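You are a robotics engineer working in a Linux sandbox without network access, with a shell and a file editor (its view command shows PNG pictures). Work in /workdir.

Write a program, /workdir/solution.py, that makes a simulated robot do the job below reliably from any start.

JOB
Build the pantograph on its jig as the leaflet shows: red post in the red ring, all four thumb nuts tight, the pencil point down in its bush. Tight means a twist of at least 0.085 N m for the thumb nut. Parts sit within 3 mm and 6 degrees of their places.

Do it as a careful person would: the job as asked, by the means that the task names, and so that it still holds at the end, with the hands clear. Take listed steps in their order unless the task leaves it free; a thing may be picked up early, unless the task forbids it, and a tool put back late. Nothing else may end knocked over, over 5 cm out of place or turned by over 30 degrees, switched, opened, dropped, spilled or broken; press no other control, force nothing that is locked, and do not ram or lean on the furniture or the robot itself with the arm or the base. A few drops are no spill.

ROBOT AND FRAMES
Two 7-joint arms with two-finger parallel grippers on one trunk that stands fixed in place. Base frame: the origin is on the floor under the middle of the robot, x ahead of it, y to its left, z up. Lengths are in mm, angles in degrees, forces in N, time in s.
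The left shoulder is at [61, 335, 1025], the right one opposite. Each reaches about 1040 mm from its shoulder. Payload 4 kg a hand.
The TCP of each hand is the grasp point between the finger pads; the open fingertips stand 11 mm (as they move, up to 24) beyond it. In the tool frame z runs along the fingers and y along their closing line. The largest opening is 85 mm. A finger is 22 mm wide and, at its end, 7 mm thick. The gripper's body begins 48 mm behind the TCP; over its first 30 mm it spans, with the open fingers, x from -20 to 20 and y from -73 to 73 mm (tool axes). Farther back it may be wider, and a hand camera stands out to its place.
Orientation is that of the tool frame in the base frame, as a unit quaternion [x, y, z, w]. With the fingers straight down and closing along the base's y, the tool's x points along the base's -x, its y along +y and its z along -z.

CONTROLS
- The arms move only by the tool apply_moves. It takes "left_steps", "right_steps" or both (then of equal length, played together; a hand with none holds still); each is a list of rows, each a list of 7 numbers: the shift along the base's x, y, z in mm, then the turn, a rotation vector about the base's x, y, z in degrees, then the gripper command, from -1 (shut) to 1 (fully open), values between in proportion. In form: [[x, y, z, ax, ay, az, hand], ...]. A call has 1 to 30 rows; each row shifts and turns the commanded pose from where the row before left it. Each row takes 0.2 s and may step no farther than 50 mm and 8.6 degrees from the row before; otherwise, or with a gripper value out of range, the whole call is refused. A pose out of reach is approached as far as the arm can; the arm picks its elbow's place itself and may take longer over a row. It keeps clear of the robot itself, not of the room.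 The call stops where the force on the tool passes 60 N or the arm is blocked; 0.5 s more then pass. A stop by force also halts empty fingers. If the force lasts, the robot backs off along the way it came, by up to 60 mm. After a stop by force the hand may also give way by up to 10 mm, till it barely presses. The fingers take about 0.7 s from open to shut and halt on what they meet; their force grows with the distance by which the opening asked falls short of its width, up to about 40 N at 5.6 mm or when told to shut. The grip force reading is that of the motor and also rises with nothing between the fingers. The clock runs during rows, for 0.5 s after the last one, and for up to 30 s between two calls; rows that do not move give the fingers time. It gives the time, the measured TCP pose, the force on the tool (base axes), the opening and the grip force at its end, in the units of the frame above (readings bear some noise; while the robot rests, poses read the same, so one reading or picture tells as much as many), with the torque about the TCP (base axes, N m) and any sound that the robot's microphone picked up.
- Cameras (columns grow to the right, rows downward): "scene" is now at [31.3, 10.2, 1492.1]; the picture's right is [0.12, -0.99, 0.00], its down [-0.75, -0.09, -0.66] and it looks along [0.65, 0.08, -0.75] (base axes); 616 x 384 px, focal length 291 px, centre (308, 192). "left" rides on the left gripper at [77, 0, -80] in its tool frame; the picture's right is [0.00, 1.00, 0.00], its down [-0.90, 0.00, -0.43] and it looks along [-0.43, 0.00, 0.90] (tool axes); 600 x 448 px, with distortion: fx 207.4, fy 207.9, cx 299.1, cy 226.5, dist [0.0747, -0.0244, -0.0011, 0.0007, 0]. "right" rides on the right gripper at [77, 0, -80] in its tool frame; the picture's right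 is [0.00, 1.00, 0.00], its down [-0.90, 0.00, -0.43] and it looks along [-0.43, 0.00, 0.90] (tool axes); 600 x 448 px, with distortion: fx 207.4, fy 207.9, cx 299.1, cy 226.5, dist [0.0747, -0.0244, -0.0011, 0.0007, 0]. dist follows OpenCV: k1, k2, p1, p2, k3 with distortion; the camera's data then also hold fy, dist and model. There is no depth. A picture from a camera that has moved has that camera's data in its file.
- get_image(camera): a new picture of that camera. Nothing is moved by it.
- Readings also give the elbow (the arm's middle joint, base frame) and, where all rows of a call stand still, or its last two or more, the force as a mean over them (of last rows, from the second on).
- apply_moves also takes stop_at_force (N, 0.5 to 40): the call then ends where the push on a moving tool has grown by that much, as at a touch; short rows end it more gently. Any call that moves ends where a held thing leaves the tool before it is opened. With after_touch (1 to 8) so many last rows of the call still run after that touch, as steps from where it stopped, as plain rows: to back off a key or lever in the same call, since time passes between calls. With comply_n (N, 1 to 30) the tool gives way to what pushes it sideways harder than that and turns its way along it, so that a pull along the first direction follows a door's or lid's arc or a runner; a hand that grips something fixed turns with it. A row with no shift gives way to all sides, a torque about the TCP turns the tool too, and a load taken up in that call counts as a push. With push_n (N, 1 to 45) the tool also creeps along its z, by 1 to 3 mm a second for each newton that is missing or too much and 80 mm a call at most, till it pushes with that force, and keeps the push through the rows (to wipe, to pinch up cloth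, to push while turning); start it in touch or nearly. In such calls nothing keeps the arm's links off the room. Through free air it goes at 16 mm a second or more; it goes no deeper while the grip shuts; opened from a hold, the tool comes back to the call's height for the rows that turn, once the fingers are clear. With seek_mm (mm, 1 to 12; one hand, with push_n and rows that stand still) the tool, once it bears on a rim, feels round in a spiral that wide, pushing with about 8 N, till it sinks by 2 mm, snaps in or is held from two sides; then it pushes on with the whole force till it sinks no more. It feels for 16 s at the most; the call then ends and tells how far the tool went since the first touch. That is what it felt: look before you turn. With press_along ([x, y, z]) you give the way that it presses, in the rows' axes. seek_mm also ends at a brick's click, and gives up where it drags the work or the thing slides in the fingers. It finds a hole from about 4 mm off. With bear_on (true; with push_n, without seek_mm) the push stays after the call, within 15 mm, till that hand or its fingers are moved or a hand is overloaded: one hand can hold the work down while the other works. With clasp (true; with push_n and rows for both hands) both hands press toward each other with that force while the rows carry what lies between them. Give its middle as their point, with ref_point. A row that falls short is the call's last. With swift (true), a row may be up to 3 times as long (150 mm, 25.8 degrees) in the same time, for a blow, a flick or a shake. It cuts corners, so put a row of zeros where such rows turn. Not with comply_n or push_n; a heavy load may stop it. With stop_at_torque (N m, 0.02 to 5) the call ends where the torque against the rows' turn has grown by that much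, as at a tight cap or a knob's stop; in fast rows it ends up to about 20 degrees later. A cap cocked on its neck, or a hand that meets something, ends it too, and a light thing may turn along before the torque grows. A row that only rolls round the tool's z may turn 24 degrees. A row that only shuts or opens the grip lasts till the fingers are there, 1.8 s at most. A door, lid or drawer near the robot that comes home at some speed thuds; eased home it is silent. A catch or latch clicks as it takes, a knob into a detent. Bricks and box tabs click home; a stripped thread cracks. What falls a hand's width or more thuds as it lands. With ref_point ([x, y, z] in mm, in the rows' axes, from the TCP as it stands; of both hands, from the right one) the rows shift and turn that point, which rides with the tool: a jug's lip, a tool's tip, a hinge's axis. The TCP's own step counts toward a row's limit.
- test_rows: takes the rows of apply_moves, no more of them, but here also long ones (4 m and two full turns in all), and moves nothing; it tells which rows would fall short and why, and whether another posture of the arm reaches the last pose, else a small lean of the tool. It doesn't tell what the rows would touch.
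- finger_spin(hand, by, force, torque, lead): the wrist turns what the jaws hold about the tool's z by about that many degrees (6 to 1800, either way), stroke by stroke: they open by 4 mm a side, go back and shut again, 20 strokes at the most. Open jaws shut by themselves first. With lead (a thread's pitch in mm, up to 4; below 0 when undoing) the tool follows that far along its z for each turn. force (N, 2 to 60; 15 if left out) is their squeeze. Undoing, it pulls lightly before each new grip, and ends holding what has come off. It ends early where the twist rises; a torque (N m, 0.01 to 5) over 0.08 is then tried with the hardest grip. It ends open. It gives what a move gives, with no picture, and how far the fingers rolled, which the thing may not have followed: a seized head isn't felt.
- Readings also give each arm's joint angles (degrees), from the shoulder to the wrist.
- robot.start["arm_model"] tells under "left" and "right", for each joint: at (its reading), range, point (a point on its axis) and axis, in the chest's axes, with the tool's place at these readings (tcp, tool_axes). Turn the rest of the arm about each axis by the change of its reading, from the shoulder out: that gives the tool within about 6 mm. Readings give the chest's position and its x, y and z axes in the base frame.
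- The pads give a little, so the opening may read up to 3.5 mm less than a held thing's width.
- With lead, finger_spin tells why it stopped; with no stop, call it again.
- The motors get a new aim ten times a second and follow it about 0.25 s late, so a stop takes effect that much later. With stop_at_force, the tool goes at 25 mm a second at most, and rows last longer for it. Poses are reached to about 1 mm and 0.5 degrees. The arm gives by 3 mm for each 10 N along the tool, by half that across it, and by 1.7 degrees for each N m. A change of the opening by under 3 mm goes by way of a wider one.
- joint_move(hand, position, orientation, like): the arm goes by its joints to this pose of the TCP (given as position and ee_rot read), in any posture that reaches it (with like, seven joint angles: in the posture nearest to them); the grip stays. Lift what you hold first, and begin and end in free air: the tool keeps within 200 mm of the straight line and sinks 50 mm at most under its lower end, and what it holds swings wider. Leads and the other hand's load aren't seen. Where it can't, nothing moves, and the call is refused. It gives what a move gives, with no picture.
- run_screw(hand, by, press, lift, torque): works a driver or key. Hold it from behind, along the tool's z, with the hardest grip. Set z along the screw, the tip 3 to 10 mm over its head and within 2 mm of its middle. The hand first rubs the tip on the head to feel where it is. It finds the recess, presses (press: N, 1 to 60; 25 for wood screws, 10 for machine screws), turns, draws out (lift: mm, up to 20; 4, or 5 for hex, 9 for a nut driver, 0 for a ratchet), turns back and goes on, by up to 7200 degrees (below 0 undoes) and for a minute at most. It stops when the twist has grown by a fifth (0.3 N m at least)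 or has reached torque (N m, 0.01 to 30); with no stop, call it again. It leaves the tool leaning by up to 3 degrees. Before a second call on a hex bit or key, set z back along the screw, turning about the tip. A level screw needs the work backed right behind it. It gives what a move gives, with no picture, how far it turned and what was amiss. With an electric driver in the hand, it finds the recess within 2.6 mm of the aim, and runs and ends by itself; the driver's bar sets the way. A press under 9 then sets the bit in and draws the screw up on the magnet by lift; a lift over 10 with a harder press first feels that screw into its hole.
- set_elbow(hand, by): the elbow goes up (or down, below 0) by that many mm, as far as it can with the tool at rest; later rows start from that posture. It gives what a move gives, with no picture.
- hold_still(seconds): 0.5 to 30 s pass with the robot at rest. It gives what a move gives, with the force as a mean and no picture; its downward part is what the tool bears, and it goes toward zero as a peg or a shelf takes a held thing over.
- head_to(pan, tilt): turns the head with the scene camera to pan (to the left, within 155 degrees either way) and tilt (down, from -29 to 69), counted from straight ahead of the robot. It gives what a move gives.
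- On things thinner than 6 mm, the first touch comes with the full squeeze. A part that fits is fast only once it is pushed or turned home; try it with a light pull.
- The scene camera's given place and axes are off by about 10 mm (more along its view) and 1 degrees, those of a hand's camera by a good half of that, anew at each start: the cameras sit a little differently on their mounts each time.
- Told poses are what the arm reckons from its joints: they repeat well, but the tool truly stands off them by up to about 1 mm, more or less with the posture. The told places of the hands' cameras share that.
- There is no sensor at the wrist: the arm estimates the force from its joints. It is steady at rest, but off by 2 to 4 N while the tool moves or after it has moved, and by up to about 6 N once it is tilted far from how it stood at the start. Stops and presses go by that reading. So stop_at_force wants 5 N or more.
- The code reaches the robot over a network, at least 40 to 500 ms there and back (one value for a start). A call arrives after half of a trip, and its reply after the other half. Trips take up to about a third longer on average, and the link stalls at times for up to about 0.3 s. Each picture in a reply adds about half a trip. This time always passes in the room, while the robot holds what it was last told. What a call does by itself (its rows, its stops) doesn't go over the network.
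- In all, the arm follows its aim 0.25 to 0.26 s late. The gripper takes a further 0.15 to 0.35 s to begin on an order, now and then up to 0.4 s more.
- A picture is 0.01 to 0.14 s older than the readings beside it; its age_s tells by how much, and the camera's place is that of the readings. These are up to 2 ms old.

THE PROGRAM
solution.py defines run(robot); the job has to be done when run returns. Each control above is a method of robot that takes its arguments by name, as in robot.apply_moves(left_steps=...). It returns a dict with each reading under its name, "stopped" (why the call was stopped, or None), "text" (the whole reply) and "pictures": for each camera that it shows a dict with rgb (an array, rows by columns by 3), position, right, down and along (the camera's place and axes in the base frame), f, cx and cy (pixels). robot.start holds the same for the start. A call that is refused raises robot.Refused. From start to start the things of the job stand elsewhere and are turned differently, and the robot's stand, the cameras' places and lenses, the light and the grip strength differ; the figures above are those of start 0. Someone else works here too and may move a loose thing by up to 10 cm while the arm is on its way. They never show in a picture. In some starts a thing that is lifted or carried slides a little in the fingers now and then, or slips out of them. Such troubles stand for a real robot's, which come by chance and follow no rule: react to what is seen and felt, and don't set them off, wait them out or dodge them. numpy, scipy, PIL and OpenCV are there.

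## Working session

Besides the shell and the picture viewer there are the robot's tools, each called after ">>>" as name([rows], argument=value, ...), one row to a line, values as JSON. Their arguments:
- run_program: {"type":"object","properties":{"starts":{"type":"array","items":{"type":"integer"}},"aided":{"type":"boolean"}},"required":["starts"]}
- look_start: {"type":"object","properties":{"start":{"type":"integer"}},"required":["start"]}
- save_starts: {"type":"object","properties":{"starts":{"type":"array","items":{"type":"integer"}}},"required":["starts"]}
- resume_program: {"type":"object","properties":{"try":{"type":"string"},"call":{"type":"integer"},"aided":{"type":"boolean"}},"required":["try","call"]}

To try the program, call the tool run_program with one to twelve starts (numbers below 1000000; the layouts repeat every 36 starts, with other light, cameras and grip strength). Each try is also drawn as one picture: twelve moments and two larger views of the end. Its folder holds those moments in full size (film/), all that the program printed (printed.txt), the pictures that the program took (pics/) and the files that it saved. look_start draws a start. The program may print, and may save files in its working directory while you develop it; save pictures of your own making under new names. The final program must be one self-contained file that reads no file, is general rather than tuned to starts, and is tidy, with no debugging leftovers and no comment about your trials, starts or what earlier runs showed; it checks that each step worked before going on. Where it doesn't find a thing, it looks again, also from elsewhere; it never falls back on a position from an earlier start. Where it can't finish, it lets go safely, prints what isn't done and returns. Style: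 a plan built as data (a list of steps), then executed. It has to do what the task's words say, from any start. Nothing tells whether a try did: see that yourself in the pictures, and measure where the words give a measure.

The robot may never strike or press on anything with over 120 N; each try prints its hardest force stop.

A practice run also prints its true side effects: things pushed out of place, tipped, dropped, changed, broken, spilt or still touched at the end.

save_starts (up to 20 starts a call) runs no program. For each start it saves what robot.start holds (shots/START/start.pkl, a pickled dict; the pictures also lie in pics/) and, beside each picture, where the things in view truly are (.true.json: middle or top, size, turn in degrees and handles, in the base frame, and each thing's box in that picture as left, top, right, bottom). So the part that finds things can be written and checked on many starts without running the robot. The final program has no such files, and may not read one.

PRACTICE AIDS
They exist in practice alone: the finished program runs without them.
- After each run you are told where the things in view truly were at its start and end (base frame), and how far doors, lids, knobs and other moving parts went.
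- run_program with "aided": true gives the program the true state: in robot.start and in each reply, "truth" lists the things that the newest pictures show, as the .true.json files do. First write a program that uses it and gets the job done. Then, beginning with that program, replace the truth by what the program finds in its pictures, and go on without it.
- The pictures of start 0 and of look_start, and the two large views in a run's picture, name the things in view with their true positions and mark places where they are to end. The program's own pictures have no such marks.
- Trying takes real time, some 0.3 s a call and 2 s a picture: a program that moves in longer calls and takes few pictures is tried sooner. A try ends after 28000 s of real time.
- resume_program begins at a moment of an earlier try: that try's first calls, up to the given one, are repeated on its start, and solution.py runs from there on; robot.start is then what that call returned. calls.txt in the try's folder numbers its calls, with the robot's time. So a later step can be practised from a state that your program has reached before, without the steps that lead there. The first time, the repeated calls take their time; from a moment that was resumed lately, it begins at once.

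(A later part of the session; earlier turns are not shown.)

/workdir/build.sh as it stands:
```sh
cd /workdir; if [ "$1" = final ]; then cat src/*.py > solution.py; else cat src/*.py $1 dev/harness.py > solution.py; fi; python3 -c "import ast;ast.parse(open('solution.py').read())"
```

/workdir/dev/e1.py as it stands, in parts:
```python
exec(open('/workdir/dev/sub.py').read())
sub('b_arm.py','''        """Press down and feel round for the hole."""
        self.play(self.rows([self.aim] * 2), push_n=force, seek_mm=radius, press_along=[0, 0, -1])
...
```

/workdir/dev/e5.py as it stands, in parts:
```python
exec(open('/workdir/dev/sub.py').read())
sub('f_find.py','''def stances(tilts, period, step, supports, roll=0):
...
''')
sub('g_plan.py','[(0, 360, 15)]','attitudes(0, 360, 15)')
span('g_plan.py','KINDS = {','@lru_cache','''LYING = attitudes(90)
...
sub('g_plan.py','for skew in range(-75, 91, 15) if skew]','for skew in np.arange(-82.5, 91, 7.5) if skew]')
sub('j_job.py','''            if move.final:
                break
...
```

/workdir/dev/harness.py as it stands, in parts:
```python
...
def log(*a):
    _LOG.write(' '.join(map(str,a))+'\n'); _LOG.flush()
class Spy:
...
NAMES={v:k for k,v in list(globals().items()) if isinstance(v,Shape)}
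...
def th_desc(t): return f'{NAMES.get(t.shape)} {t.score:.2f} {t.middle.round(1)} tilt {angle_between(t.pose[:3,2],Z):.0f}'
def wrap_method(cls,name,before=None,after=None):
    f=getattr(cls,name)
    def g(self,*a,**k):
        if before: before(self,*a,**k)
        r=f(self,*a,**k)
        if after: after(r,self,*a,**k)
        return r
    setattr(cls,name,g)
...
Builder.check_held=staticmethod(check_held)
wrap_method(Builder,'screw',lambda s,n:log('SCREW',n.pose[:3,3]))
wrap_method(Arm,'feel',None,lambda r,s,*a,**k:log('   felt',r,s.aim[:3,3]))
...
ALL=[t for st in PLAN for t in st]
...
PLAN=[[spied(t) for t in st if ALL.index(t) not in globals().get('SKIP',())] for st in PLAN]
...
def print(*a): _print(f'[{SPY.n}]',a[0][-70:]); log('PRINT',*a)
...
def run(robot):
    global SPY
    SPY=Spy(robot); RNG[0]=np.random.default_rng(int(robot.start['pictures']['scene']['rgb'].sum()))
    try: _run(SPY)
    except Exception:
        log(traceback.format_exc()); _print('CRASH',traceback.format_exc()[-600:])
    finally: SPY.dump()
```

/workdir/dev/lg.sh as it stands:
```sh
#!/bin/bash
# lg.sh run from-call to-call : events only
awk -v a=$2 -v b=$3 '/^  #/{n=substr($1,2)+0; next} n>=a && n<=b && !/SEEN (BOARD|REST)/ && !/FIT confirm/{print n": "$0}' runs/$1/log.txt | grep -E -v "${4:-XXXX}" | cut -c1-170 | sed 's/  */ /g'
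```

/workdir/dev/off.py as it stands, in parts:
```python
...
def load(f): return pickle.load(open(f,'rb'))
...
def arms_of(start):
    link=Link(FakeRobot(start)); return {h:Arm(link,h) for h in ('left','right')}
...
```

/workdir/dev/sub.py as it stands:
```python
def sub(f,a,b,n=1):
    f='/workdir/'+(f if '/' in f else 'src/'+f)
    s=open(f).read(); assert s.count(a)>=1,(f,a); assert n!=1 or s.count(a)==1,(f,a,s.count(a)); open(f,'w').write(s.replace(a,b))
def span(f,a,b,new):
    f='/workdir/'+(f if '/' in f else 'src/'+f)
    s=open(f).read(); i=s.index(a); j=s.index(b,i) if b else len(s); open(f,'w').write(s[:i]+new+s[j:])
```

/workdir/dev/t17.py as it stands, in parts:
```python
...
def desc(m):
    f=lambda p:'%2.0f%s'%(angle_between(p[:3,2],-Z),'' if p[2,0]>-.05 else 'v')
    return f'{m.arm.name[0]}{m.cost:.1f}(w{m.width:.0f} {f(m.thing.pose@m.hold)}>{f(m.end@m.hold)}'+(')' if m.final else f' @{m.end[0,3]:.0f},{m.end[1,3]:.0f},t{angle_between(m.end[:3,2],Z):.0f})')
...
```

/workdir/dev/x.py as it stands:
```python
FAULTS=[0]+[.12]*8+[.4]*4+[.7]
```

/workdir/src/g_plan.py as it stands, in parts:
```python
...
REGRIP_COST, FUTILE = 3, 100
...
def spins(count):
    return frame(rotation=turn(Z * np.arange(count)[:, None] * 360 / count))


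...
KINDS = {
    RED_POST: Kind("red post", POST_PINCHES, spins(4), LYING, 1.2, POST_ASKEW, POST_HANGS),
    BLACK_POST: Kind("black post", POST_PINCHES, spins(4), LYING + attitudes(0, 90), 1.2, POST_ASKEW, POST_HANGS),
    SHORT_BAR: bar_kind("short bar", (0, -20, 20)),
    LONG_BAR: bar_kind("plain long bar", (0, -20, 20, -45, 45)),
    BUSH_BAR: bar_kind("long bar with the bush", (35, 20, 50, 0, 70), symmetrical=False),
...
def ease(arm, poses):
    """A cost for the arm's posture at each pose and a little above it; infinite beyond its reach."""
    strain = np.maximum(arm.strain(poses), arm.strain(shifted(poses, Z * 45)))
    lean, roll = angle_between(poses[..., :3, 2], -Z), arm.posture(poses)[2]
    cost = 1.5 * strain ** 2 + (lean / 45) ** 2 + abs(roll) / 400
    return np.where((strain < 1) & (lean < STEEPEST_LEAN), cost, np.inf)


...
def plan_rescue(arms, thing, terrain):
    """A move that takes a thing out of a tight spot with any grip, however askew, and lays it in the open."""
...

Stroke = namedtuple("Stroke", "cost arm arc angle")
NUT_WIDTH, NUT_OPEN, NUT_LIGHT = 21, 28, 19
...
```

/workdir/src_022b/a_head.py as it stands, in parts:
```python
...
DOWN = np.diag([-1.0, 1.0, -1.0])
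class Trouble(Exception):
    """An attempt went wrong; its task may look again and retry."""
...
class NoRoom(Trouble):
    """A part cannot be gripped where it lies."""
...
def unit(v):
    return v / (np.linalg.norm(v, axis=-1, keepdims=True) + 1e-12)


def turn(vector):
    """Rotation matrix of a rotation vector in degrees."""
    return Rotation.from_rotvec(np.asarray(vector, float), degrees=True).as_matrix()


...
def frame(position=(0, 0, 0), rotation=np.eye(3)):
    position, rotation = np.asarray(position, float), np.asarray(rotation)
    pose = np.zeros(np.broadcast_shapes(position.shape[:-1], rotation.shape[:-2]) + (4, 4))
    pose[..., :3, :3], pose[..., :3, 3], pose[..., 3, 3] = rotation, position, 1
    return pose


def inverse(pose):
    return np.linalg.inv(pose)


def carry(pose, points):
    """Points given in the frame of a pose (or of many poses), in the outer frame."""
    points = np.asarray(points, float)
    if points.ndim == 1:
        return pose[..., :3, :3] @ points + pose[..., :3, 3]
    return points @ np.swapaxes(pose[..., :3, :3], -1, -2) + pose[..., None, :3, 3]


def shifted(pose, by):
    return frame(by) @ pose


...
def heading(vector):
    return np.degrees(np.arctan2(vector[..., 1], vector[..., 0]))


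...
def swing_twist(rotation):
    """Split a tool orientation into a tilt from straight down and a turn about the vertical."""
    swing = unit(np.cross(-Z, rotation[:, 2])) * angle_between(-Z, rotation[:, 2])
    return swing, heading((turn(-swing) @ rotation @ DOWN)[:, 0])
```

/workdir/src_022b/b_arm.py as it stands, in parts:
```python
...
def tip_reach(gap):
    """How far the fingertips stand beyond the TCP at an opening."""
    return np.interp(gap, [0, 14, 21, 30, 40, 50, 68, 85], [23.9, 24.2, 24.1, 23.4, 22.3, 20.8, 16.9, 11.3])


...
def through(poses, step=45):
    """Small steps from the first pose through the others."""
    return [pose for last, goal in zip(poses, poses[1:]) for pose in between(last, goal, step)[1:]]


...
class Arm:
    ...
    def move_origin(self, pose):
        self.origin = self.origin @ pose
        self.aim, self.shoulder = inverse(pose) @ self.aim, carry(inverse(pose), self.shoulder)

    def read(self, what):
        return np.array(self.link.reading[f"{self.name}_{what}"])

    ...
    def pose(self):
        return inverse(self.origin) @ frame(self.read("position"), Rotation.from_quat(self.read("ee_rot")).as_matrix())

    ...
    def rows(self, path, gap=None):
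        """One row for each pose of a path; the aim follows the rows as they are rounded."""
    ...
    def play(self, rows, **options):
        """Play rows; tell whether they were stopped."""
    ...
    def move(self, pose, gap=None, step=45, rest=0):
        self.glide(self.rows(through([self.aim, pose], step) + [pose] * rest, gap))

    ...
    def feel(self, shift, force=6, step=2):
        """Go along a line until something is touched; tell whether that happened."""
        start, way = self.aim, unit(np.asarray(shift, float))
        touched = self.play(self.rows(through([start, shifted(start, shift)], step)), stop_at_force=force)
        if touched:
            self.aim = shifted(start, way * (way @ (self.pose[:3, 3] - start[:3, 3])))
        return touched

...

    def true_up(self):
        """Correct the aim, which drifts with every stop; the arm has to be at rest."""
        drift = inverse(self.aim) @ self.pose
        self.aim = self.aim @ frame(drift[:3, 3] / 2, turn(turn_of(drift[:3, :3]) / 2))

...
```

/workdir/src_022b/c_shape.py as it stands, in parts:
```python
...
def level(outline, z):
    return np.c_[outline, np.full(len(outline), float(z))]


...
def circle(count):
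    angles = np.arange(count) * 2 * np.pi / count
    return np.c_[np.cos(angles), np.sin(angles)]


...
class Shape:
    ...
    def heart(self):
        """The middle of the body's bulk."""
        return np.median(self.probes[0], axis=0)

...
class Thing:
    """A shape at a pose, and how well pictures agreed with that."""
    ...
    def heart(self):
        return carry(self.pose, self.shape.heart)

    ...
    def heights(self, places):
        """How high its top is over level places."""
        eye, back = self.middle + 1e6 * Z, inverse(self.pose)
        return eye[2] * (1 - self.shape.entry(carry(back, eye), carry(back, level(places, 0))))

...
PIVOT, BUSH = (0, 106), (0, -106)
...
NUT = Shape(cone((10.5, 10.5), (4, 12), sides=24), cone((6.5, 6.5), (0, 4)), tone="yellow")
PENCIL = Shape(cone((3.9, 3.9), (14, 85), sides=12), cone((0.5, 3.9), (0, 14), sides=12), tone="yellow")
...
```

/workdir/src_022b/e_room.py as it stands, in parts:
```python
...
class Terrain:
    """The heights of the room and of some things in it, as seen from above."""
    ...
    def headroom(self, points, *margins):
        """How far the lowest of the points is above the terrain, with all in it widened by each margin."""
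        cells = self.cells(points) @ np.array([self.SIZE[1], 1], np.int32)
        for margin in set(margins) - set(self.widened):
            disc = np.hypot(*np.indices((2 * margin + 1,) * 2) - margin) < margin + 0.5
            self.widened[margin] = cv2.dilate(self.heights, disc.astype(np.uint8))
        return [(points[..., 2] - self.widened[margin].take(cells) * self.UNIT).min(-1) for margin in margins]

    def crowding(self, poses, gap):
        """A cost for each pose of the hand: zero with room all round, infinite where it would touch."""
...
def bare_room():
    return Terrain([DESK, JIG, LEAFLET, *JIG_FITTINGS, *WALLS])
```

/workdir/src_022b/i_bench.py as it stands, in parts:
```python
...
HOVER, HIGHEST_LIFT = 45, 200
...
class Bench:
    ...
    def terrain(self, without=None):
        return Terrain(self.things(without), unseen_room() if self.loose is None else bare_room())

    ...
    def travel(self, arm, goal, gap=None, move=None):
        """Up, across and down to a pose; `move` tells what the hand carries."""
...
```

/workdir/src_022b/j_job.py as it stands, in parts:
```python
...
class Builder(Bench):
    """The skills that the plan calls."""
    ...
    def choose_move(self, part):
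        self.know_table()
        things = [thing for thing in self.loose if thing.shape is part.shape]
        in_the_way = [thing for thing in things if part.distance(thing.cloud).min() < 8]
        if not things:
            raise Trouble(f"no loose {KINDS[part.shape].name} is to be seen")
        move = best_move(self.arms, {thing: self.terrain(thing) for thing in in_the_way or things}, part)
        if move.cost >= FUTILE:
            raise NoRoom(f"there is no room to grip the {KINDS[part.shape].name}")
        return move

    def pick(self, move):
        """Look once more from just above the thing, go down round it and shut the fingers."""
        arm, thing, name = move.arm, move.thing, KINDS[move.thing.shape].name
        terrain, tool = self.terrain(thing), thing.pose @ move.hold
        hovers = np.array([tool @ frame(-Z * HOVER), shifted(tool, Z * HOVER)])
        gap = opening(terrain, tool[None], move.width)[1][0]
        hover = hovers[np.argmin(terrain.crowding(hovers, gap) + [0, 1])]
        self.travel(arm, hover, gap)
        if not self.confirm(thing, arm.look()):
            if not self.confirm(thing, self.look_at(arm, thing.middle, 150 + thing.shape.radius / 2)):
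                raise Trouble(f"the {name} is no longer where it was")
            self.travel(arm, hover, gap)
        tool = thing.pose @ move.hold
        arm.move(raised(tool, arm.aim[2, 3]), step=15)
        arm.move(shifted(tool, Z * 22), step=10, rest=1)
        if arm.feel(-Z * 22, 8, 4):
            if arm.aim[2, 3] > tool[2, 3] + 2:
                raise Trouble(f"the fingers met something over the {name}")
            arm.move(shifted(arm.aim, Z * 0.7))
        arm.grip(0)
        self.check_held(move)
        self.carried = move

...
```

```bash
cd /workdir && cat > /tmp/e.py <<'E'
exec(open('/workdir/dev/sub.py').read())
sub('g_plan.py','''Stroke = namedtuple(''','''def plan_drag(arms, thing, terrain):
    """The shortest way to drag a thing under the shut fingertips into the open: an arm, its pose and a shift."""
    kind, cloud = KINDS[thing.shape], thing.cloud
    shifts = level(circle(72), 0)[:, None, None] * np.arange(5, 160, 5)[:, None, None]
    pinched = carry(thing.pose, [pinch.spot for pinch in kind.pinches + kind.askew])
    spots = level([thing.heart[:2], *pinched[:, :2]], cloud[:, 2].min() + 3)
    borne = terrain.headroom(spots[:1] + shifts, 0)[0] < 6
    passable = np.minimum.accumulate(borne & (terrain.headroom(cloud + shifts, 0)[0] > -2.5), axis=1)
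    roomy = terrain.headroom((spots + shifts)[..., None, :], 22)[0].max(-1) > 0
    top = level(spots[:1, :2], thing.heights(spots[:1, :2])[0] + tip_reach(0))
    tools = np.vstack([frame(top, DOWN) @ spins(72) @ frame(X * aside) for aside in (0, 5, -5, 8, -8, 9.5, -9.5)])
    for shift in sorted(shifts[passable & roomy, 0], key=np.linalg.norm)[:60]:
        ways = shifted(tools, np.linspace(0, 1, 5)[:, None, None] * shift)
        costs = np.array([ease(arm, ways).max(0) for arm in arms]) + np.linalg.norm(tools[:, :3, 3] - top, axis=1) / 5
        costs += np.max([terrain.crowding(poses, 0) for poses in ways], axis=0)
        arm, tool = np.unravel_index(np.argmin(costs), costs.shape)
        if costs[arm, tool] < FUTILE:
            return arms[arm], tools[tool], shift
    raise NoRoom(f"there is no room to grip the {kind.name}")


Stroke = namedtuple(''')
sub('j_job.py','''        if move.cost >= FUTILE:
            raise NoRoom(f"there is no room to grip the {KINDS[part.shape].name}")
        return move
''','''        if move.cost >= FUTILE:
            self.drag_out(move.thing)
            raise NoRoom(f"the {KINDS[part.shape].name} had to be dragged out first")
        return move

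    def drag_out(self, thing):
        """Press on a thing that cannot be gripped where it lies, and draw it into the open."""
        arm, tool, shift = plan_drag(self.arms, thing, self.terrain(thing))
        self.travel(arm, shifted(tool, Z * HOVER), 0)
        arm.move(shifted(tool, Z * 15), step=10, rest=1)
        if not arm.feel(-Z * 22, 6) or arm.pose[2, 3] > tool[2, 3] + 4:
            raise Trouble(f"the fingertips did not come down on the {KINDS[thing.shape].name}")
        arm.feel(shift, 15, 4)
''')
E
python3 /tmp/e.py; cat > dev/y20.py <<'E'
exec(open('dev/t17.py').read().split("if __name__")[0])
d='024_start40'; r=load(f'runs/{d}/rec.pkl'); A=arms_of(r['start'])
for h,(o,c,w) in r['extra'].items(): A[h].move_origin(o)
arms=list(A.values())
sv=[sv for n,k,sv in r['notes'] if k=='survey' and n==574][0]
th=[Thing(globals()[s],p) for s,p,_ in sv['things']]; built=[Thing(globals()[s],p) for s,p in sv['built']]
t=[t for t in th if t.shape is PENCIL][0]
T=Terrain([u for u in th+built if u is not t],bare_room())
P=t.pose
cases=[(PENCIL,P),(PENCIL,shifted(P,[0,.8,0])),(PENCIL,shifted(P,[0,-11,0])),(PENCIL,shifted(P,[40,-22,0])),(NUT,frame([42,0,0])),(NUT,frame([128,0,0])),(PENCIL,frame([42,0,3.9],turn(Y*90))),(NUT,frame([80,-134,-7.5],turn(X*90)))]
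for S,P in cases:
    t=Thing(S,P); t0=time.time(); part=Thing(S,frame([*BUSH,0]) if S is PENCIL else frame([169.6,0,29]))
    try: a,tool,sh=plan_drag(arms,t,T); out=(a.name,tool[:3,3],swing_twist(tool[:3,:3])[1].round(),sh); t2=Thing(S,shifted(P,sh))
    except NoRoom: out='none'; t2=None
    t1=time.time()-t0
    print(NAMES[S],t.middle,out,'%.0fs'%t1,desc(plan_rescue(arms,t,T)),t2 and desc(plan_rescue(arms,t2,T)),flush=True)
E
python3 dev/y20.py
```

```text
PENCIL [  86.85 -135.06  -14.08] ('right', array([  89.46, -144.51,   13.71]), np.float64(-95.0), array([-115.,    0.,    0.])) 0s linf(w8 90>90 @44,-136,t90) r3.0(w8  0> 0 @45,-123,t90)
PENCIL [  86.85 -134.26  -14.08] ('right', array([  90.29, -143.75,   13.71]), np.float64(-90.0), array([-115.,    0.,    0.])) 0s linf(w8 90>90 @44,-135,t90) r3.0(w8  0> 0 @45,-123,t90)
PENCIL [  86.85 -146.06  -14.08] ('right', array([  90.29, -146.05,   13.71]), np.float64(-90.0), array([-110.,    0.,    0.])) 0s linf(w8 90>90 @44,-147,t90) r3.0(w8  0> 0 @45,-123,t90)
PENCIL [ 126.85 -157.06  -14.08] none 0s linf(w8 90>90 @84,-158,t90) None
NUT [42.  0.  6.] ('right', array([51.27,  0.74, 35.9 ]), np.float64(-170.0), array([20.,  0.,  0.])) 0s linf(w21 180>180 @42,0,t0) r2.8(w21  0> 0 @85,1,t0)
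NUT [128.   0.   6.] ('left', array([118.45,  -0.08,  35.9 ]), np.float64(175.0), array([-20.,   0.,   0.])) 0s linf(w21 180>180 @128,0,t0) l2.7(w21  0> 0 @85,111,t0)
PENCIL [84.5  0.   3.9] ('left', array([87.94,  0.14, 31.66]), np.float64(155.0), array([4.92, 0.87, 0.  ])) 0s l4.0(w8  0> 0 @110,108,t90) l4.0(w8  0> 0 @110,108,t90)
NUT [  80.  -140.    -7.5] ('left', array([  79.92, -141.75,   26.89]), np.float64(140.0), array([-125.,    0.,    0.])) 0s l0.6(w21  0> 0 @143,89,t90) l0.7(w21  8v> 8v @142,85,t90)
```

```bash
cd /workdir && sed -i 's/np.arange(5, 160, 5)/np.arange(5, 220, 5)/' src/g_plan.py && cat > dev/resume.py <<'E'
"""resume.py run call : writes dev/x.py with the builder's state at the TASK note nearest before that call"""
import pickle,sys,numpy as np
r=pickle.load(open(f'runs/{sys.argv[1]}/rec.pkl','rb'))
n,_,st=[x for x in r['notes'] if x[1]=='state' and x[0]<=int(sys.argv[2])][-1]
st=dict(st,start={k:r['start'][k] for k in('arm_model','chest position')})
def plain(o):
    if isinstance(o,dict): return {k:plain(v) for k,v in o.items()}
    if isinstance(o,(list,tuple)): return [plain(v) for v in o]
    return o.tolist() if isinstance(o,(np.ndarray,np.generic)) else o
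open('dev/x.py','w').write(f'STATE={plain(st)!r}\n'+' '.join(sys.argv[3:])+'\n'); print('resume at call',n,'step',st['step'],'again',st['again'])
E
python3 - <<'E'
exec(open('/workdir/dev/sub.py').read())
sub('dev/harness.py',"    SPY=Spy(robot); RNG[0]=np.random.default_rng(int(robot.start['pictures']['scene']['rgb'].sum()))\n",
"""    SPY=Spy(robot); RNG[0]=np.random.default_rng(1 if 'STATE' in globals() else int(robot.start['pictures']['scene']['rgb'].sum()))
    if 'STATE' in globals():
        S=STATE; SPY.start={**S['start'],**robot.start}; init=Builder.__init__; G=globals()
        def __init__(b,r):
            init(b,r)
            for a in b.arms:
                for k,v in S['arms'][a.name].items(): setattr(a,k,np.array(v) if isinstance(v,list) else v)
                if a.name==S['busy']: b.busy=a
            SPY.extra={a.name:(a.origin,a.camera_error,a.white) for a in b.arms}
            b.built=[Thing(G[s],np.array(p)) for s,p in S['built']]; b.surveys=S['surveys']
            b.loose=S['loose'] and [Thing(G[s],np.array(p),q) for s,p,q in S['loose']]
        Builder.__init__=__init__; words=[t.words for t in ALL[S['step']:]]
        PLAN[:]=[[t for t in st if t.words in words] for st in PLAN]
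""")
sub('dev/harness.py',"wrap_method(Builder,'screw',","wrap_method(Builder,'drag_out',lambda s,t:log('DRAG',th_desc(t)))\nwrap_method(Builder,'screw',")
E
python3 dev/resume.py 024_start40 560; bash build.sh dev/x.py; head -3 runs/024_start40/calls.txt; sed -n '546,550p' runs/024_start40/calls.txt | cut -c1-150; grep -E "^  #54[6-9]" runs/024_start40/log.txt | cut -c1-80
```

```text
resume at call 549 step 13 again True
1 3.9 s apply_moves
2 8.7 s apply_moves
3 8.9 s get_image
546 1462.8 s get_image
547 1463.7 s apply_moves
548 1465.0 s apply_moves
549 1466.0 s apply_moves
550 1468.0 s apply_moves
  #546 pic right
  #547 apply r t1463.7 T2782 [528.2, -35.2, 883.4] sw 0.0 -0.1 tw -150.2 F [1.2,
  #548 apply r t1465.0 T2783 [528.2, -35.1, 883.4] sw 0.0 -0.1 tw -149.7 F [1.3,
  #549 apply r t1466.0 T2784 [528.2, -35.1, 883.4] sw 0.0 -0.1 tw -149.7 F [1.5,
```

>>> resume_program(try="024_start40", call=549, aided=true)

```text
start 40: the program ran to its end; ended at 2066 s after 253 calls; force stops 0; side effects: none; picture: runs/025_start40/film.png
truly, at the start (base frame, mm): black post middle [555.0, -279.0, 758.0], turned -3.0 degrees; black post middle [666.0, -252.0, 758.0], turned -7.0 degrees; black post middle [704.0, -226.0, 758.0], turned 40.0 degrees; red tracer post middle [758.0, -260.0, 742.0], turned -169.0 degrees; plain long bar middle [615.0, 362.0, 752.0], turned -167.0 degrees; short bar middle [625.0, 317.0, 752.0], turned -167.0 degrees; short bar middle [636.0, 272.0, 752.0], turned -167.0 degrees; long bar with bush middle [612.0, 409.0, 759.0], turned -167.0 degrees; short yellow pencil middle [723.0, -138.0, 782.0], turned -90.0 degrees; thumb nut middle [524.0, -111.0, 761.0], turned -90.0 degrees; thumb nut middle [574.0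, -111.0, 761.0], turned -90.0 degrees; thumb nut middle [624.0, -111.0, 761.0], turned -90.0 degrees; thumb nut middle [674.0, -111.0, 761.0], turned -90.0 degrees; fittings board middle [624.0, -136.0, 748.0], turned -90.0 degrees; bar rest middle [620.0, 340.0, 742.0], turned -77.0 degrees
truly, at the end (base frame, mm): black post middle [614.0, 124.0, 762.0], turned -3.0 degrees; plain long bar middle [613.0, 124.0, 766.0], turned 148.0 degrees; short bar middle [571.0, 44.0, 766.0], turned 148.0 degrees; short bar middle [571.0, 98.0, 772.0], turned -148.0 degrees; long bar with bush middle [614.0, 19.0, 779.0], turned -148.0 degrees; short yellow pencil middle [549.0, -68.0, 739.0], turned 91.0 degrees; thumb nut middle [529.0, 71.0, 782.0], turned -81.0 degrees; thumb nut middle [614.0, 124.0, 782.0], turned -63.0 degrees; thumb nut middle [699.0, 71.0, 782.0], turned 95.0 degrees; thumb nut middle [614.0, 18.0, 782.0], turned -78.0 degrees; bar rest middle [620.0, 340.0, 742.0], turned -77.0 degrees; fittings board middle [624.0, -136.0, 748.0], turned -90.0 degrees
[26] encil in the bush, point down: the pencil had to be dragged out first.
[57] encil in the bush, point down: the pencil had to be dragged out first.
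[89] encil in the bush, point down: the pencil had to be dragged out first.
[122] encil in the bush, point down: the pencil had to be dragged out first.
[154] encil in the bush, point down: the pencil had to be dragged out first.
[186] encil in the bush, point down: the pencil had to be dragged out first.
[218] encil in the bush, point down: the pencil had to be dragged out first.
[250] encil in the bush, point down: the pencil had to be dragged out first.
[253] Not done: set the pencil in the bush, point down.
```

```bash
cd /workdir; grep -E -A5 "^DRAG" runs/025_start40/log.txt | grep -v "^--" | cut -c1-210 | sed 's/  */ /g' | head -40; grep -E "^DRAG" runs/025_start40/log.txt
```

```text
DRAG PENCIL 0.75 [ 86.9 -134.7 -14.1] tilt 90
 #22 apply l t1516.3 T1889 [400.2, 399.8, 1000.2] sw -0.1 -0.1 tw 119.9 F [-0.1, -0.5, 0.9] Tz -0.18 w 84.8 0.0 j7 69.8
 #23 apply r t1520.5 T1893 [617.8, -73.0, 809.3] sw -0.2 0.1 tw -95.1 F [0.6, 0.4, 1.5] Tz 0.02 w 0.0 28.4 j7 59.6
 #24 apply r t1522.0 T1894 [617.4, -73.7, 780.2] sw -0.3 0.2 tw -95.3 F [2.0, 0.1, 0.6] Tz -0.09 w 0.0 28.1 j7 59.5
 #25 apply r t1525.0 T1898 [617.7, -73.6, 764.5] sw -0.3 0.2 tw -95.3 F [-0.9, 0.7, 2.8] Tz -0.10 w 0.0 25.2 j7 60.1 stopped in row 11 (right hand): FORCE; now lies on the row's line, as far along as 
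 felt True [ 89.52 -144.18 13.1 ]
DRAG PENCIL 0.82 [ 78.8 -134.7 -14.1] tilt 90
 #54 apply l t1594.1 T1978 [611.5, -73.1, 811.7] sw 0.2 0.2 tw 95.1 F [0.3, 0.1, -0.5] Tz -0.21 w 0.0 28.1 j7 42.0
 #55 apply l t1595.6 T1980 [611.8, -72.3, 782.0] sw 0.2 0.2 tw 95.1 F [0.7, -0.8, 1.3] Tz -0.22 w 0.0 27.3 j7 41.7
 #56 apply l t1598.7 T1982 [611.5, -72.7, 766.7] sw 0.2 0.2 tw 95.1 F [-0.2, -0.1, 1.8] Tz -0.30 w 0.0 24.8 j7 41.6 stopped in row 11 (left hand): FORCE; now lies on the row's line, as far along as t
 felt True [ 83. -144.12 13.4 ]
 #57 apply l t1604.9 T1989 [501.9, -72.6, 766.6] sw 0.2 0.0 tw 95.1 F [0.3, -0.3, 0.9] Tz -0.22 w 0.0 28.5 j7 30.8
DRAG PENCIL 0.62 [ 84.5 -134.5 -14.1] tilt 90
 #85 apply r t1668.0 T2057 [400.3, -400.0, 999.8] sw 0.2 0.1 tw -119.9 F [1.5, -0.6, 1.2] Tz -0.06 w 85.1 0.1 j7 73.9
 #86 apply l t1673.0 T2061 [609.8, -72.3, 811.2] sw -0.2 -0.1 tw 90.1 F [1.4, -0.6, 0.4] Tz -0.34 w 0.0 26.3 j7 46.6
 #87 apply l t1674.5 T2062 [609.5, -72.2, 781.7] sw -0.2 -0.1 tw 90.1 F [-0.2, 0.0, 1.0] Tz -0.38 w 0.0 26.1 j7 46.2
 #88 apply l t1677.4 T2065 [609.7, -72.6, 766.9] sw -0.2 -0.1 tw 90.1 F [0.0, 0.5, 1.6] Tz -0.26 w 0.0 24.3 j7 46.1 stopped in row 11 (left hand): FORCE; now lies on the row's line, as far along as t
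 felt True [ 81.09 -144. 13.6 ]
DRAG PENCIL 0.87 [ 61.2 -135.8 -14.1] tilt 90
 #118 apply r t1747.0 T2143 [399.7, -399.9, 1000.6] sw -0.0 -0.4 tw -119.9 F [1.5, -0.5, 2.3] Tz -0.05 w 85.1 0.0 j7 73.6
 #119 apply l t1752.0 T2146 [593.5, -72.2, 812.3] sw 0.0 0.2 tw 90.0 F [0.9, 0.6, 0.6] Tz -0.22 w 0.0 26.5 j7 50.9
 #120 apply l t1753.7 T2147 [593.4, -71.7, 781.7] sw 0.0 0.2 tw 90.0 F [-0.5, 0.0, 0.6] Tz -0.29 w 0.0 26.7 j7 50.8
 #121 apply l t1756.7 T2150 [593.0, -72.5, 766.9] sw 0.0 0.2 tw 90.0 F [-0.2, 0.5, 1.0] Tz -0.22 w 0.0 23.9 j7 50.6 stopped in row 11 (left hand): FORCE; now lies on the row's line, as far along as t
 felt True [ 64.64 -143.77 13.6 ]
DRAG PENCIL 0.79 [ 56.5 -136.4 -14.1] tilt 90
 #150 apply r t1822.1 T2217 [399.8, -400.2, 999.9] sw 0.0 0.2 tw -119.9 F [1.5, -1.1, 1.7] Tz 0.04 w 85.1 0.0 j7 72.8
 #151 apply l t1827.1 T2222 [588.4, -74.1, 811.9] sw 0.2 0.1 tw 90.2 F [-0.4, -0.3, -0.9] Tz -0.20 w 0.0 27.0 j7 49.7
 #152 apply l t1828.5 T2223 [588.7, -74.9, 781.8] sw 0.2 0.1 tw 90.2 F [-0.3, -1.2, 1.0] Tz -0.24 w 0.0 27.0 j7 49.5
 #153 apply l t1831.6 T2226 [588.4, -74.5, 766.8] sw 0.2 0.1 tw 90.2 F [0.4, 0.6, 0.9] Tz -0.29 w 0.0 25.2 j7 49.4 stopped in row 11 (left hand): FORCE; now lies on the row's line, as far along as t
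 felt True [ 59.89 -145.86 13.5 ]
DRAG PENCIL 0.78 [ 49.3 -136.6 -14.1] tilt 90
 #182 apply r t1894.0 T2296 [400.1, -399.9, 999.9] sw 0.0 -0.0 tw -119.9 F [0.7, -1.3, 2.2] Tz 0.01 w 85.1 0.0 j7 72.1
 #183 apply l t1898.8 T2301 [581.3, -70.4, 811.8] sw 0.0 -0.0 tw 90.0 F [0.0, 0.0, 0.5] Tz -0.29 w 0.0 27.6 j7 50.0
 #184 apply l t1900.3 T2303 [581.1, -70.0, 782.1] sw 0.0 -0.0 tw 90.0 F [0.3, -0.1, 1.7] Tz -0.25 w 0.0 27.2 j7 49.8
 #185 apply l t1903.3 T2307 [581.5, -70.3, 766.6] sw 0.0 -0.0 tw 90.0 F [0.2, -0.4, 0.8] Tz -0.27 w 0.0 24.4 j7 49.7 stopped in row 11 (left hand): FORCE; now lies on the row's line, as far along as t
 felt True [ 52.74 -141.58 13.3 ]
DRAG PENCIL 0.81 [ 37.1 -138. -14.1] tilt 90
 #214 apply r t1969.4 T2389 [400.0, -399.5, 1000.0] sw 0.1 0.1 tw -120.0 F [2.8, -0.8, 3.3] Tz 0.12 w 85.1 0.1 j7 71.5
 #215 apply l t1974.2 T2395 [570.9, -73.6, 811.8] sw 0.1 -0.1 tw 105.1 F [0.5, -1.0, 1.2] Tz -0.20 w 0.0 25.9 j7 35.6
 #216 apply l t1975.7 T2397 [571.1, -74.2, 781.7] sw 0.1 -0.1 tw 105.1 F [0.0, 0.0, 1.3] Tz -0.28 w 0.0 25.3 j7 35.5
DRAG PENCIL 0.75 [  86.9 -134.7  -14.1] tilt 90
DRAG PENCIL 0.82 [  78.8 -134.7  -14.1] tilt 90
DRAG PENCIL 0.62 [  84.5 -134.5  -14.1] tilt 90
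DRAG PENCIL 0.87 [  61.2 -135.8  -14.1] tilt 90
DRAG PENCIL 0.79 [  56.5 -136.4  -14.1] tilt 90
DRAG PENCIL 0.78 [  49.3 -136.6  -14.1] tilt 90
DRAG PENCIL 0.81 [  37.1 -138.   -14.1] tilt 90
DRAG PENCIL 0.81 [  28.5 -137.9  -14.1] tilt 90
```

```bash
cd /workdir && cat > /tmp/e.py <<'E'
exec(open('/workdir/dev/sub.py').read())
sub('j_job.py','        arm.feel(shift, 15, 4)\n','        arm.wipe(shift)\n')
sub('b_arm.py','''    def true_up(self):''','''    def wipe(self, shift, force=8):
        """Press along the fingers and go along a line."""
        self.play(self.rows([self.aim] * 3 + through([self.aim, shifted(self.aim, shift)], 8)), push_n=force)
        self.aim = self.pose

    def true_up(self):''')
E
python3 /tmp/e.py; python3 dev/resume.py 024_start40 560; echo "ATTEMPTS=3" >> dev/x.py; bash build.sh dev/x.py
```

```text
resume at call 549 step 13 again True
```

>>> resume_program(try="024_start40", call=549, aided=true)

```text
start 40: the program ran to its end; ended at 1687 s after 93 calls; force stops 0; side effects: none; picture: runs/026_start40/film.png
truly, at the start (base frame, mm): black post middle [555.0, -279.0, 758.0], turned -3.0 degrees; black post middle [666.0, -252.0, 758.0], turned -7.0 degrees; black post middle [704.0, -226.0, 758.0], turned 40.0 degrees; red tracer post middle [758.0, -260.0, 742.0], turned -169.0 degrees; plain long bar middle [615.0, 362.0, 752.0], turned -167.0 degrees; short bar middle [625.0, 317.0, 752.0], turned -167.0 degrees; short bar middle [636.0, 272.0, 752.0], turned -167.0 degrees; long bar with bush middle [612.0, 409.0, 759.0], turned -167.0 degrees; short yellow pencil middle [723.0, -138.0, 782.0], turned -90.0 degrees; thumb nut middle [524.0, -111.0, 761.0], turned -90.0 degrees; thumb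 nut middle [574.0, -111.0, 761.0], turned -90.0 degrees; thumb nut middle [624.0, -111.0, 761.0], turned -90.0 degrees; thumb nut middle [674.0, -111.0, 761.0], turned -90.0 degrees; fittings board middle [624.0, -136.0, 748.0], turned -90.0 degrees; bar rest middle [620.0, 340.0, 742.0], turned -77.0 degrees
truly, at the end (base frame, mm): black post middle [614.0, 124.0, 762.0], turned -3.0 degrees; plain long bar middle [613.0, 124.0, 766.0], turned 148.0 degrees; short bar middle [571.0, 44.0, 766.0], turned 148.0 degrees; short bar middle [571.0, 98.0, 772.0], turned -148.0 degrees; long bar with bush middle [614.0, 19.0, 779.0], turned -148.0 degrees; short yellow pencil middle [547.0, -67.0, 739.0], turned 88.0 degrees; thumb nut middle [529.0, 71.0, 782.0], turned -81.0 degrees; thumb nut middle [614.0, 124.0, 782.0], turned -63.0 degrees; thumb nut middle [699.0, 71.0, 782.0], turned 95.0 degrees; thumb nut middle [614.0, 18.0, 782.0], turned -78.0 degrees; bar rest middle [620.0, 340.0, 742.0], turned -77.0 degrees; fittings board middle [624.0, -136.0, 748.0], turned -90.0 degrees
[26] encil in the bush, point down: the pencil had to be dragged out first.
[57] encil in the bush, point down: the pencil had to be dragged out first.
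[90] encil in the bush, point down: the pencil had to be dragged out first.
[93] Not done: set the pencil in the bush, point down.
```

```bash
cd /workdir && awk '/^DRAG/{print; c=9} c&&c--&&/^  #/' runs/026_start40/log.txt | cut -c1-260 | sed 's/  */ /g; s/stopped in row.*//' | head -30; python3 - <<'E'
import pickle
r=pickle.load(open('/workdir/runs/026_start40/rec.pkl','rb'))
for k,kw,L in r['rec']:
    if kw.get('push_n'): print(L['text'].split('\n')[0][:300], [l for l in L['text'].split('\n') if not l.startswith(('left','right','chest','head','time'))])
E
```

```text
DRAG PENCIL 0.76 [ 86.9 -134.8 -14.1] tilt 90
 #22 apply l t1515.8 T56 [399.7, 400.3, 1000.1] sw -0.2 -0.3 tw 120.1 F [-0.4, -0.6, -0.8] Tz -0.11 w 84.8 0.0 j7 70.1
 #23 apply r t1520.0 T59 [617.0, -73.7, 810.0] sw 0.2 0.1 tw -95.1 F [0.2, -0.6, 1.4] Tz 0.12 w 0.0 28.4 j7 60.4
 #24 apply r t1521.5 T60 [617.8, -73.2, 780.3] sw 0.3 -0.0 tw -95.3 F [1.6, 0.0, 1.2] Tz 0.02 w 0.0 28.1 j7 60.3
 #25 apply r t1524.4 T62 [617.8, -73.4, 764.5] sw 0.3 -0.0 tw -95.3 F [-0.9, 0.3, 2.2] Tz 0.00 w 0.0 25.2 j7 60.3 
 #26 apply r t1528.8 T66 [505.7, -72.8, 757.6] sw 0.1 -0.6 tw -95.1 F [5.6, -0.4, 6.9] Tz -0.03 w 0.0 28.2 j7 54.0
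 #27 apply r t1530.5 T68 [505.5, -72.6, 758.0] sw 0.1 -0.6 tw -95.1 F [0.0, 0.4, 1.8] Tz 0.01 w 5.9 0.0 j7 53.9
DRAG PENCIL 0.87 [ 67.4 -134.3 -14.1] tilt 90
 #54 apply l t1593.2 T132 [599.8, -72.4, 812.2] sw -0.1 -0.2 tw 90.3 F [0.6, -0.9, 1.1] Tz -0.19 w 0.0 28.1 j7 44.8
 #55 apply l t1594.9 T133 [599.6, -72.0, 781.8] sw -0.2 0.3 tw 89.8 F [0.9, -0.2, 0.6] Tz -0.32 w 0.0 28.2 j7 45.3
 #56 apply l t1597.8 T135 [599.4, -72.4, 766.8] sw -0.2 0.3 tw 89.8 F [0.0, -0.1, 1.4] Tz -0.28 w 0.0 28.3 j7 45.2 
 #57 apply l t1601.8 T138 [501.1, -72.8, 759.5] sw 0.0 -0.2 tw 90.0 F [4.3, 0.3, 5.6] Tz -0.18 w 0.0 28.3 j7 34.8
 #58 apply l t1603.8 T139 [501.4, -72.7, 759.8] sw -0.0 -0.2 tw 89.8 F [-0.1, 0.3, 1.6] Tz -0.19 w 5.9 0.8 j7 34.9
 #59 apply l t1605.5 T140 [499.4, -72.2, 802.0] sw -0.0 -0.2 tw 89.8 F [0.4, -0.1, 0.6] Tz -0.22 w 5.9 0.1 j7 35.4
DRAG PENCIL 0.80 [ 42.9 -136.4 -14.1] tilt 90
 #86 apply r t1665.2 T205 [399.8, -399.9, 1000.0] sw 0.0 0.2 tw -119.7 F [0.3, -1.0, 1.2] Tz -0.08 w 85.1 0.0 j7 73.6
 #87 apply l t1670.0 T209 [575.2, -74.4, 812.2] sw 0.2 -0.1 tw 90.3 F [0.3, 0.5, -0.6] Tz -0.22 w 0.0 26.9 j7 46.7
 #88 apply l t1671.7 T210 [574.7, -73.8, 781.8] sw -0.2 -0.1 tw 89.8 F [1.6, 0.4, 1.0] Tz -0.26 w 0.0 27.2 j7 47.1
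 #89 apply l t1674.5 T212 [574.9, -74.6, 766.8] sw -0.2 -0.1 tw 89.8 F [0.5, 0.1, 2.0] Tz -0.34 w 0.0 24.9 j7 46.9 
 #90 apply l t1677.8 T216 [501.0, -75.3, 762.3] sw -0.0 -0.2 tw 89.8 F [1.4, -0.5, 3.3] Tz -0.38 w 0.0 27.4 j7 40.6
 #91 apply l t1679.6 T218 [500.3, -75.9, 762.9] sw 0.2 -0.0 tw 89.9 F [0.0, -0.4, 1.1] Tz -0.31 w 5.9 0.0 j7 40.6
time_s: 1528.8 []
time_s: 1601.8 []
time_s: 1677.8 []
```

```bash
cd /workdir && cat > /tmp/e.py <<'E'
exec(open('/workdir/dev/sub.py').read())
span('g_plan.py','def plan_drag(','Stroke = namedtuple(','''def plan_shove(arms, thing, terrain):
    """The shortest way to shove a thing into the open with the shut fingers, from behind it or else from on top:
    an arm, its pose and its shift."""
    kind, cloud = KINDS[thing.shape], thing.cloud
    spots = carry(thing.pose, [thing.shape.heart, *(pinch.spot for pinch in kind.pinches + kind.askew)])
    spots = level(spots[:, :2], cloud[:, 2].min() + 3)
    shifts = level(circle(72), 0)[:, None, None] * np.arange(5, 220, 5)[:, None, None]
    passable = (terrain.headroom(spots[:1] + shifts, 0)[0] < 6) & (terrain.headroom(cloud + shifts, 0)[0] > -2.5)
    roomy = terrain.headroom((spots + shifts)[..., None, :], 22)[0].max(-1) > 0
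    shifts = sorted(shifts[np.minimum.accumulate(passable, axis=1) & roomy, 0], key=np.linalg.norm)
    asides = np.array([0, 3, -3, 6, -6, 8, -8, 9.5, -9.5])[:, None, None]
    for behind, shift in product((True, False), shifts[:60]):
        course = frame(spots[0], turn(Z * heading(shift)))
        along, across, up = carry(inverse(course), cloud).T
        tip = X * (along[abs(across) < 11].min() - 19) if behind else Z * up.max()
        tools = course @ frame(tip + Z * tip_reach(0), DOWN) @ spins(4) @ frame(X * asides)
        ways = shifted(tools, np.linspace(0, 1, 8)[:, None, None, None] * (shift + 8 * unit(shift)))
        crowding = terrain.crowding(ways.reshape(-1, 4, 4), 0).reshape(ways.shape[:3]) + abs(asides[..., 0]) / 5
        costs = np.array([(ease(arm, ways) + crowding).max(0).ravel() for arm in arms])
        arm, tool = np.unravel_index(np.argmin(costs), costs.shape)
        if costs[arm, tool] < FUTILE:
            return arms[arm], tools.reshape(-1, 4, 4)[tool], shift + 8 * unit(shift)
    raise NoRoom(f"there is no room to grip the {kind.name}")


''')
sub('j_job.py','''            self.drag_out(move.thing)
            raise NoRoom(f"the {KINDS[part.shape].name} had to be dragged out first")''','''            self.shove(move.thing)
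            raise NoRoom(f"the {KINDS[part.shape].name} had to be shoved into the open first")''')
span('j_job.py','    def drag_out(','    def pick(','''    def shove(self, thing):
        """Slide a thing that cannot be gripped where it lies into the open."""
        arm, tool, shift = plan_shove(self.arms, thing, self.terrain(thing))
        self.travel(arm, shifted(tool, Z * HOVER), 0)
        arm.move(shifted(tool, Z * 25), step=10, rest=1)
        if not arm.feel(-Z * 32) or arm.pose[2, 3] > tool[2, 3] + 4:
            raise Trouble(f"the fingers did not come down as they should at the {KINDS[thing.shape].name}")
        arm.wipe(shift)

''')
sub('dev/harness.py',"'drag_out'","'shove'")
sub('dev/y20.py',"plan_drag","plan_shove")
E
python3 /tmp/e.py; python3 dev/y20.py; bash build.sh dev/x.py
```

```text
PENCIL [  86.85 -135.06  -14.08] ('right', array([ 148.4 , -144.55,    8.92]), np.float64(-90.0), array([-123.,    0.,    0.])) 0s linf(w8 90>90 @44,-136,t90) r3.1(w8  0> 0 @104,-85,t90)
PENCIL [  86.85 -134.26  -14.08] ('right', array([ 148.4 , -143.75,    8.92]), np.float64(-90.0), array([-123.,    0.,    0.])) 0s linf(w8 90>90 @44,-135,t90) r3.1(w8  0> 0 @104,-85,t90)
PENCIL [  86.85 -146.06  -14.08] ('right', array([ 148.4 , -146.05,    8.92]), np.float64(-90.0), array([-118.,    0.,    0.])) 0s linf(w8 90>90 @44,-147,t90) r3.1(w8  0> 0 @104,-85,t90)
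PENCIL [ 126.85 -157.06  -14.08] ('right', array([ 188.4 , -147.55,    8.92]), np.float64(-90.0), array([-168.,    0.,    0.])) 0s linf(w8 90>90 @84,-158,t90) r3.1(w8  0> 0 @110,-108,t90)
NUT [42.  0.  6.] ('left', array([51.38, -0.08, 35.9 ]), np.float64(-175.0), array([32.87,  2.88,  0.  ])) 1s linf(w21 180>180 @42,0,t0) l0.5(w21  8> 8 @85,111,t0)
NUT [128.   0.   6.] ('left', array([118.45,  -0.08,  35.9 ]), np.float64(175.0), array([-32.87,   2.88,   0.  ])) 0s linf(w21 180>180 @128,0,t0) r0.6(w21  8> 8 @150,-84,t0)
PENCIL [84.5  0.   3.9] ('right', array([ 83.43, -16.69,  26.9 ]), np.float64(-105.0), array([ 3.36, 12.56,  0.  ])) 0s l4.0(w8  0> 0 @110,108,t90) l6.5(w8  0> 0 @110,108,t90)
NUT [  80.  -140.    -7.5] ('left', array([ 109.5 , -144.75,    8.9 ]), np.float64(90.0), array([-133.,    0.,    0.])) 0s l0.6(w21  0> 0 @143,89,t90) l0.3(w21  8v> 8v @142,85,t90)
```

```bash
cd /workdir && sed -i 's|reshape(ways.shape\[:3\]) + abs(asides\[..., 0\]) / 5|reshape(ways.shape[:3]) + abs(asides[..., 0])|' src/g_plan.py && python3 dev/y20.py | cut -c1-130 | head -2; bash build.sh dev/x.py
```

```text
PENCIL [  86.85 -135.06  -14.08] ('right', array([ 148.4 , -143.05,    8.92]), np.float64(-90.0), array([-123.,    0.,    0.])) 0s
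PENCIL [  86.85 -134.26  -14.08] ('right', array([ 148.4 , -142.25,    8.92]), np.float64(-90.0), array([-123.,    0.,    0.])) 0s
```

>>> resume_program(try="024_start40", call=549, aided=true)

```text
start 40: the program ran to its end; ended at 1732 s after 120 calls; force stops 0; side effects: none; picture: runs/027_start40/film.png
truly, at the start (base frame, mm): black post middle [555.0, -279.0, 758.0], turned -3.0 degrees; black post middle [666.0, -252.0, 758.0], turned -7.0 degrees; black post middle [704.0, -226.0, 758.0], turned 40.0 degrees; red tracer post middle [758.0, -260.0, 742.0], turned -169.0 degrees; plain long bar middle [615.0, 362.0, 752.0], turned -167.0 degrees; short bar middle [625.0, 317.0, 752.0], turned -167.0 degrees; short bar middle [636.0, 272.0, 752.0], turned -167.0 degrees; long bar with bush middle [612.0, 409.0, 759.0], turned -167.0 degrees; short yellow pencil middle [723.0, -138.0, 782.0], turned -90.0 degrees; thumb nut middle [524.0, -111.0, 761.0], turned -90.0 degrees; thumb nut middle [574.0, -111.0, 761.0], turned -90.0 degrees; thumb nut middle [624.0, -111.0, 761.0], turned -90.0 degrees; thumb nut middle [674.0, -111.0, 761.0], turned -90.0 degrees; fittings board middle [624.0, -136.0, 748.0], turned -90.0 degrees; bar rest middle [620.0, 340.0, 742.0], turned -77.0 degrees
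truly, at the end (base frame, mm): black post middle [614.0, 124.0, 762.0], turned -3.0 degrees; black post middle [699.0, 71.0, 762.0], turned -3.0 degrees; black post middle [614.0, 18.0, 762.0], turned -93.0 degrees; red tracer post middle [529.0, 71.0, 762.0], turned -3.0 degrees; plain long bar middle [613.0, 124.0, 766.0], turned 148.0 degrees; short bar middle [571.0, 44.0, 766.0], turned 148.0 degrees; short bar middle [571.0, 98.0, 772.0], turned -148.0 degrees; long bar with bush middle [613.0, 19.0, 779.0], turned -148.0 degrees; short yellow pencil middle [529.0, -34.0, 795.0], turned 88.0 degrees; thumb nut middle [529.0, 71.0, 782.0], turned -81.0 degrees; thumb nut middle [614.0, 124.0, 782.0], turned -63.0 degrees; thumb nut middle [699.0, 71.0, 782.0], turned 95.0 degrees; thumb nut middle [614.0, 18.0, 782.0], turned -78.0 degrees; bar rest middle [620.0, 340.0, 742.0], turned -77.0 degrees; fittings board middle [624.0, -136.0, 748.0], turned -90.0 degrees
[26] the bush, point down: the pencil had to be shoved into the open first.
[120] The pantograph is built.
```

```bash
cd /workdir && bash dev/lg.sh 027_start40 20 120 'SEEN (LONG|SHORT|BUSH|BLACK|RED)|TASK' | cut -c1-150; awk '/^DRAG/{c=9} c&&c--&&/^  #/' runs/027_start40/log.txt | cut -c1-130 | sed 's/  */ /g; s/stopped in row.*//'
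```

```text
21: SEEN PENCIL 0.78 [ 87. -134.9 -14.1] tilt 90
21: DRAG PENCIL 0.78 [ 87. -134.9 -14.1] tilt 90
25: felt True [ 148.49 -142.84 5.9 ]
26: PRINT Trying to set the pencil in the bush, point down: the pencil had to be shoved into the open first.
32: OFFSET PENCIL False fit 0.27 None
32: SURVEY
53: SEEN PENCIL 0.78 [ -27.5 -133.8 -14.1] tilt 90
53: PICK PENCIL 0.78 [ -27.5 -133.8 -14.1] tilt 90 right cost 3.0 w7.8 final False tool [ -45.03 -133.73 7.51] -> [ 66.85 -110.44 25.47] lean 0>0
59: felt False [ -45.61 -133.63 7.5 ]
60: PUT PENCIL 0.78 [ -28.1 -133.5 -14.1] tilt 90 right cost 3.0 w7.8 final False tool [ -45.64 -133.66 7.51] -> [ 66.85 -110.44 25.47] lean 0>0
64: felt False [ 66.82 -110.4 25. ]
66: SURVEY
87: SEEN PENCIL 0.84 [ 81.7 -101.1 3.9] tilt 90
87: PICK PENCIL 0.84 [ 81.7 -101.1 3.9] tilt 90 left cost 11.2 w7.8 final False tool [101.21 -89.8 25.49] -> [ 75.44 126.49 25.47] lean 0>0
92: felt False [100.85 -89.49 25.53]
93: PUT PENCIL 0.84 [ 81.4 -100.8 3.9] tilt 90 left cost 11.2 w7.8 final False tool [100.82 -89.51 25.49] -> [ 75.44 126.49 25.47] lean 0>0
98: felt False [ 75.43 126.52 25.02]
100: PICK PENCIL 0.84 [ 86.7 107. 3.9] tilt 90 left cost 3.9 w7.8 final True tool [ 70.78 144.9 23.21] -> [ -17.31 -115.99 83.27] lean 40>53
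105: felt False [ 70.54 145.21 23.21]
106: PUT PENCIL 0.84 [ 86.7 107.5 3.9] tilt 90 left cost 3.9 w7.8 final True tool [ 70.49 145.23 23.2 ] -> [ -17.31 -115.99 83.27] lean 40>53
112: felt False [ -17.31 -116.02 82.8 ]
119: OFFSET PENCIL True fit 0.75 [-0.35 0.91 0.46 0.69 0.51 -0.05]
120: PRINT The pantograph is built.
 #22 apply l t1519.7 T70 [399.9, 399.7, 1000.9] sw -0.1 -0.1 tw 120.1 F [0.1, -0.5, 0.8] Tz -0.12 w 84.8 0.0 j7 69.6
 #23 apply r t1524.1 T74 [676.7, -71.7, 805.4] sw 0.1 0.1 tw -89.8 F [-0.8, -0.2, 1.1] Tz -0.00 w 0.0 28.3 j7 67.0
 #24 apply r t1525.6 T76 [676.0, -72.7, 785.1] sw 0.1 0.1 tw -89.9 F [2.5, -1.4, 1.0] Tz -0.07 w 0.0 27.9 j7 67.0
 #25 apply r t1529.7 T80 [676.4, -72.8, 757.3] sw 0.1 0.1 tw -89.9 F [0.7, -0.9, 2.2] Tz -0.07 w 0.0 27.9 j7 67.7 
 #26 apply r t1534.2 T86 [558.4, -73.1, 757.8] sw 0.2 -0.8 tw -89.9 F [6.6, -1.7, 7.2] Tz -0.00 w 0.0 28.0 j7 62.2
 #27 apply r t1535.9 T88 [558.2, -73.1, 758.2] sw 0.1 -0.7 tw -89.8 F [2.0, -0.5, 1.2] Tz -0.00 w 5.9 0.2 j7 62.2
```

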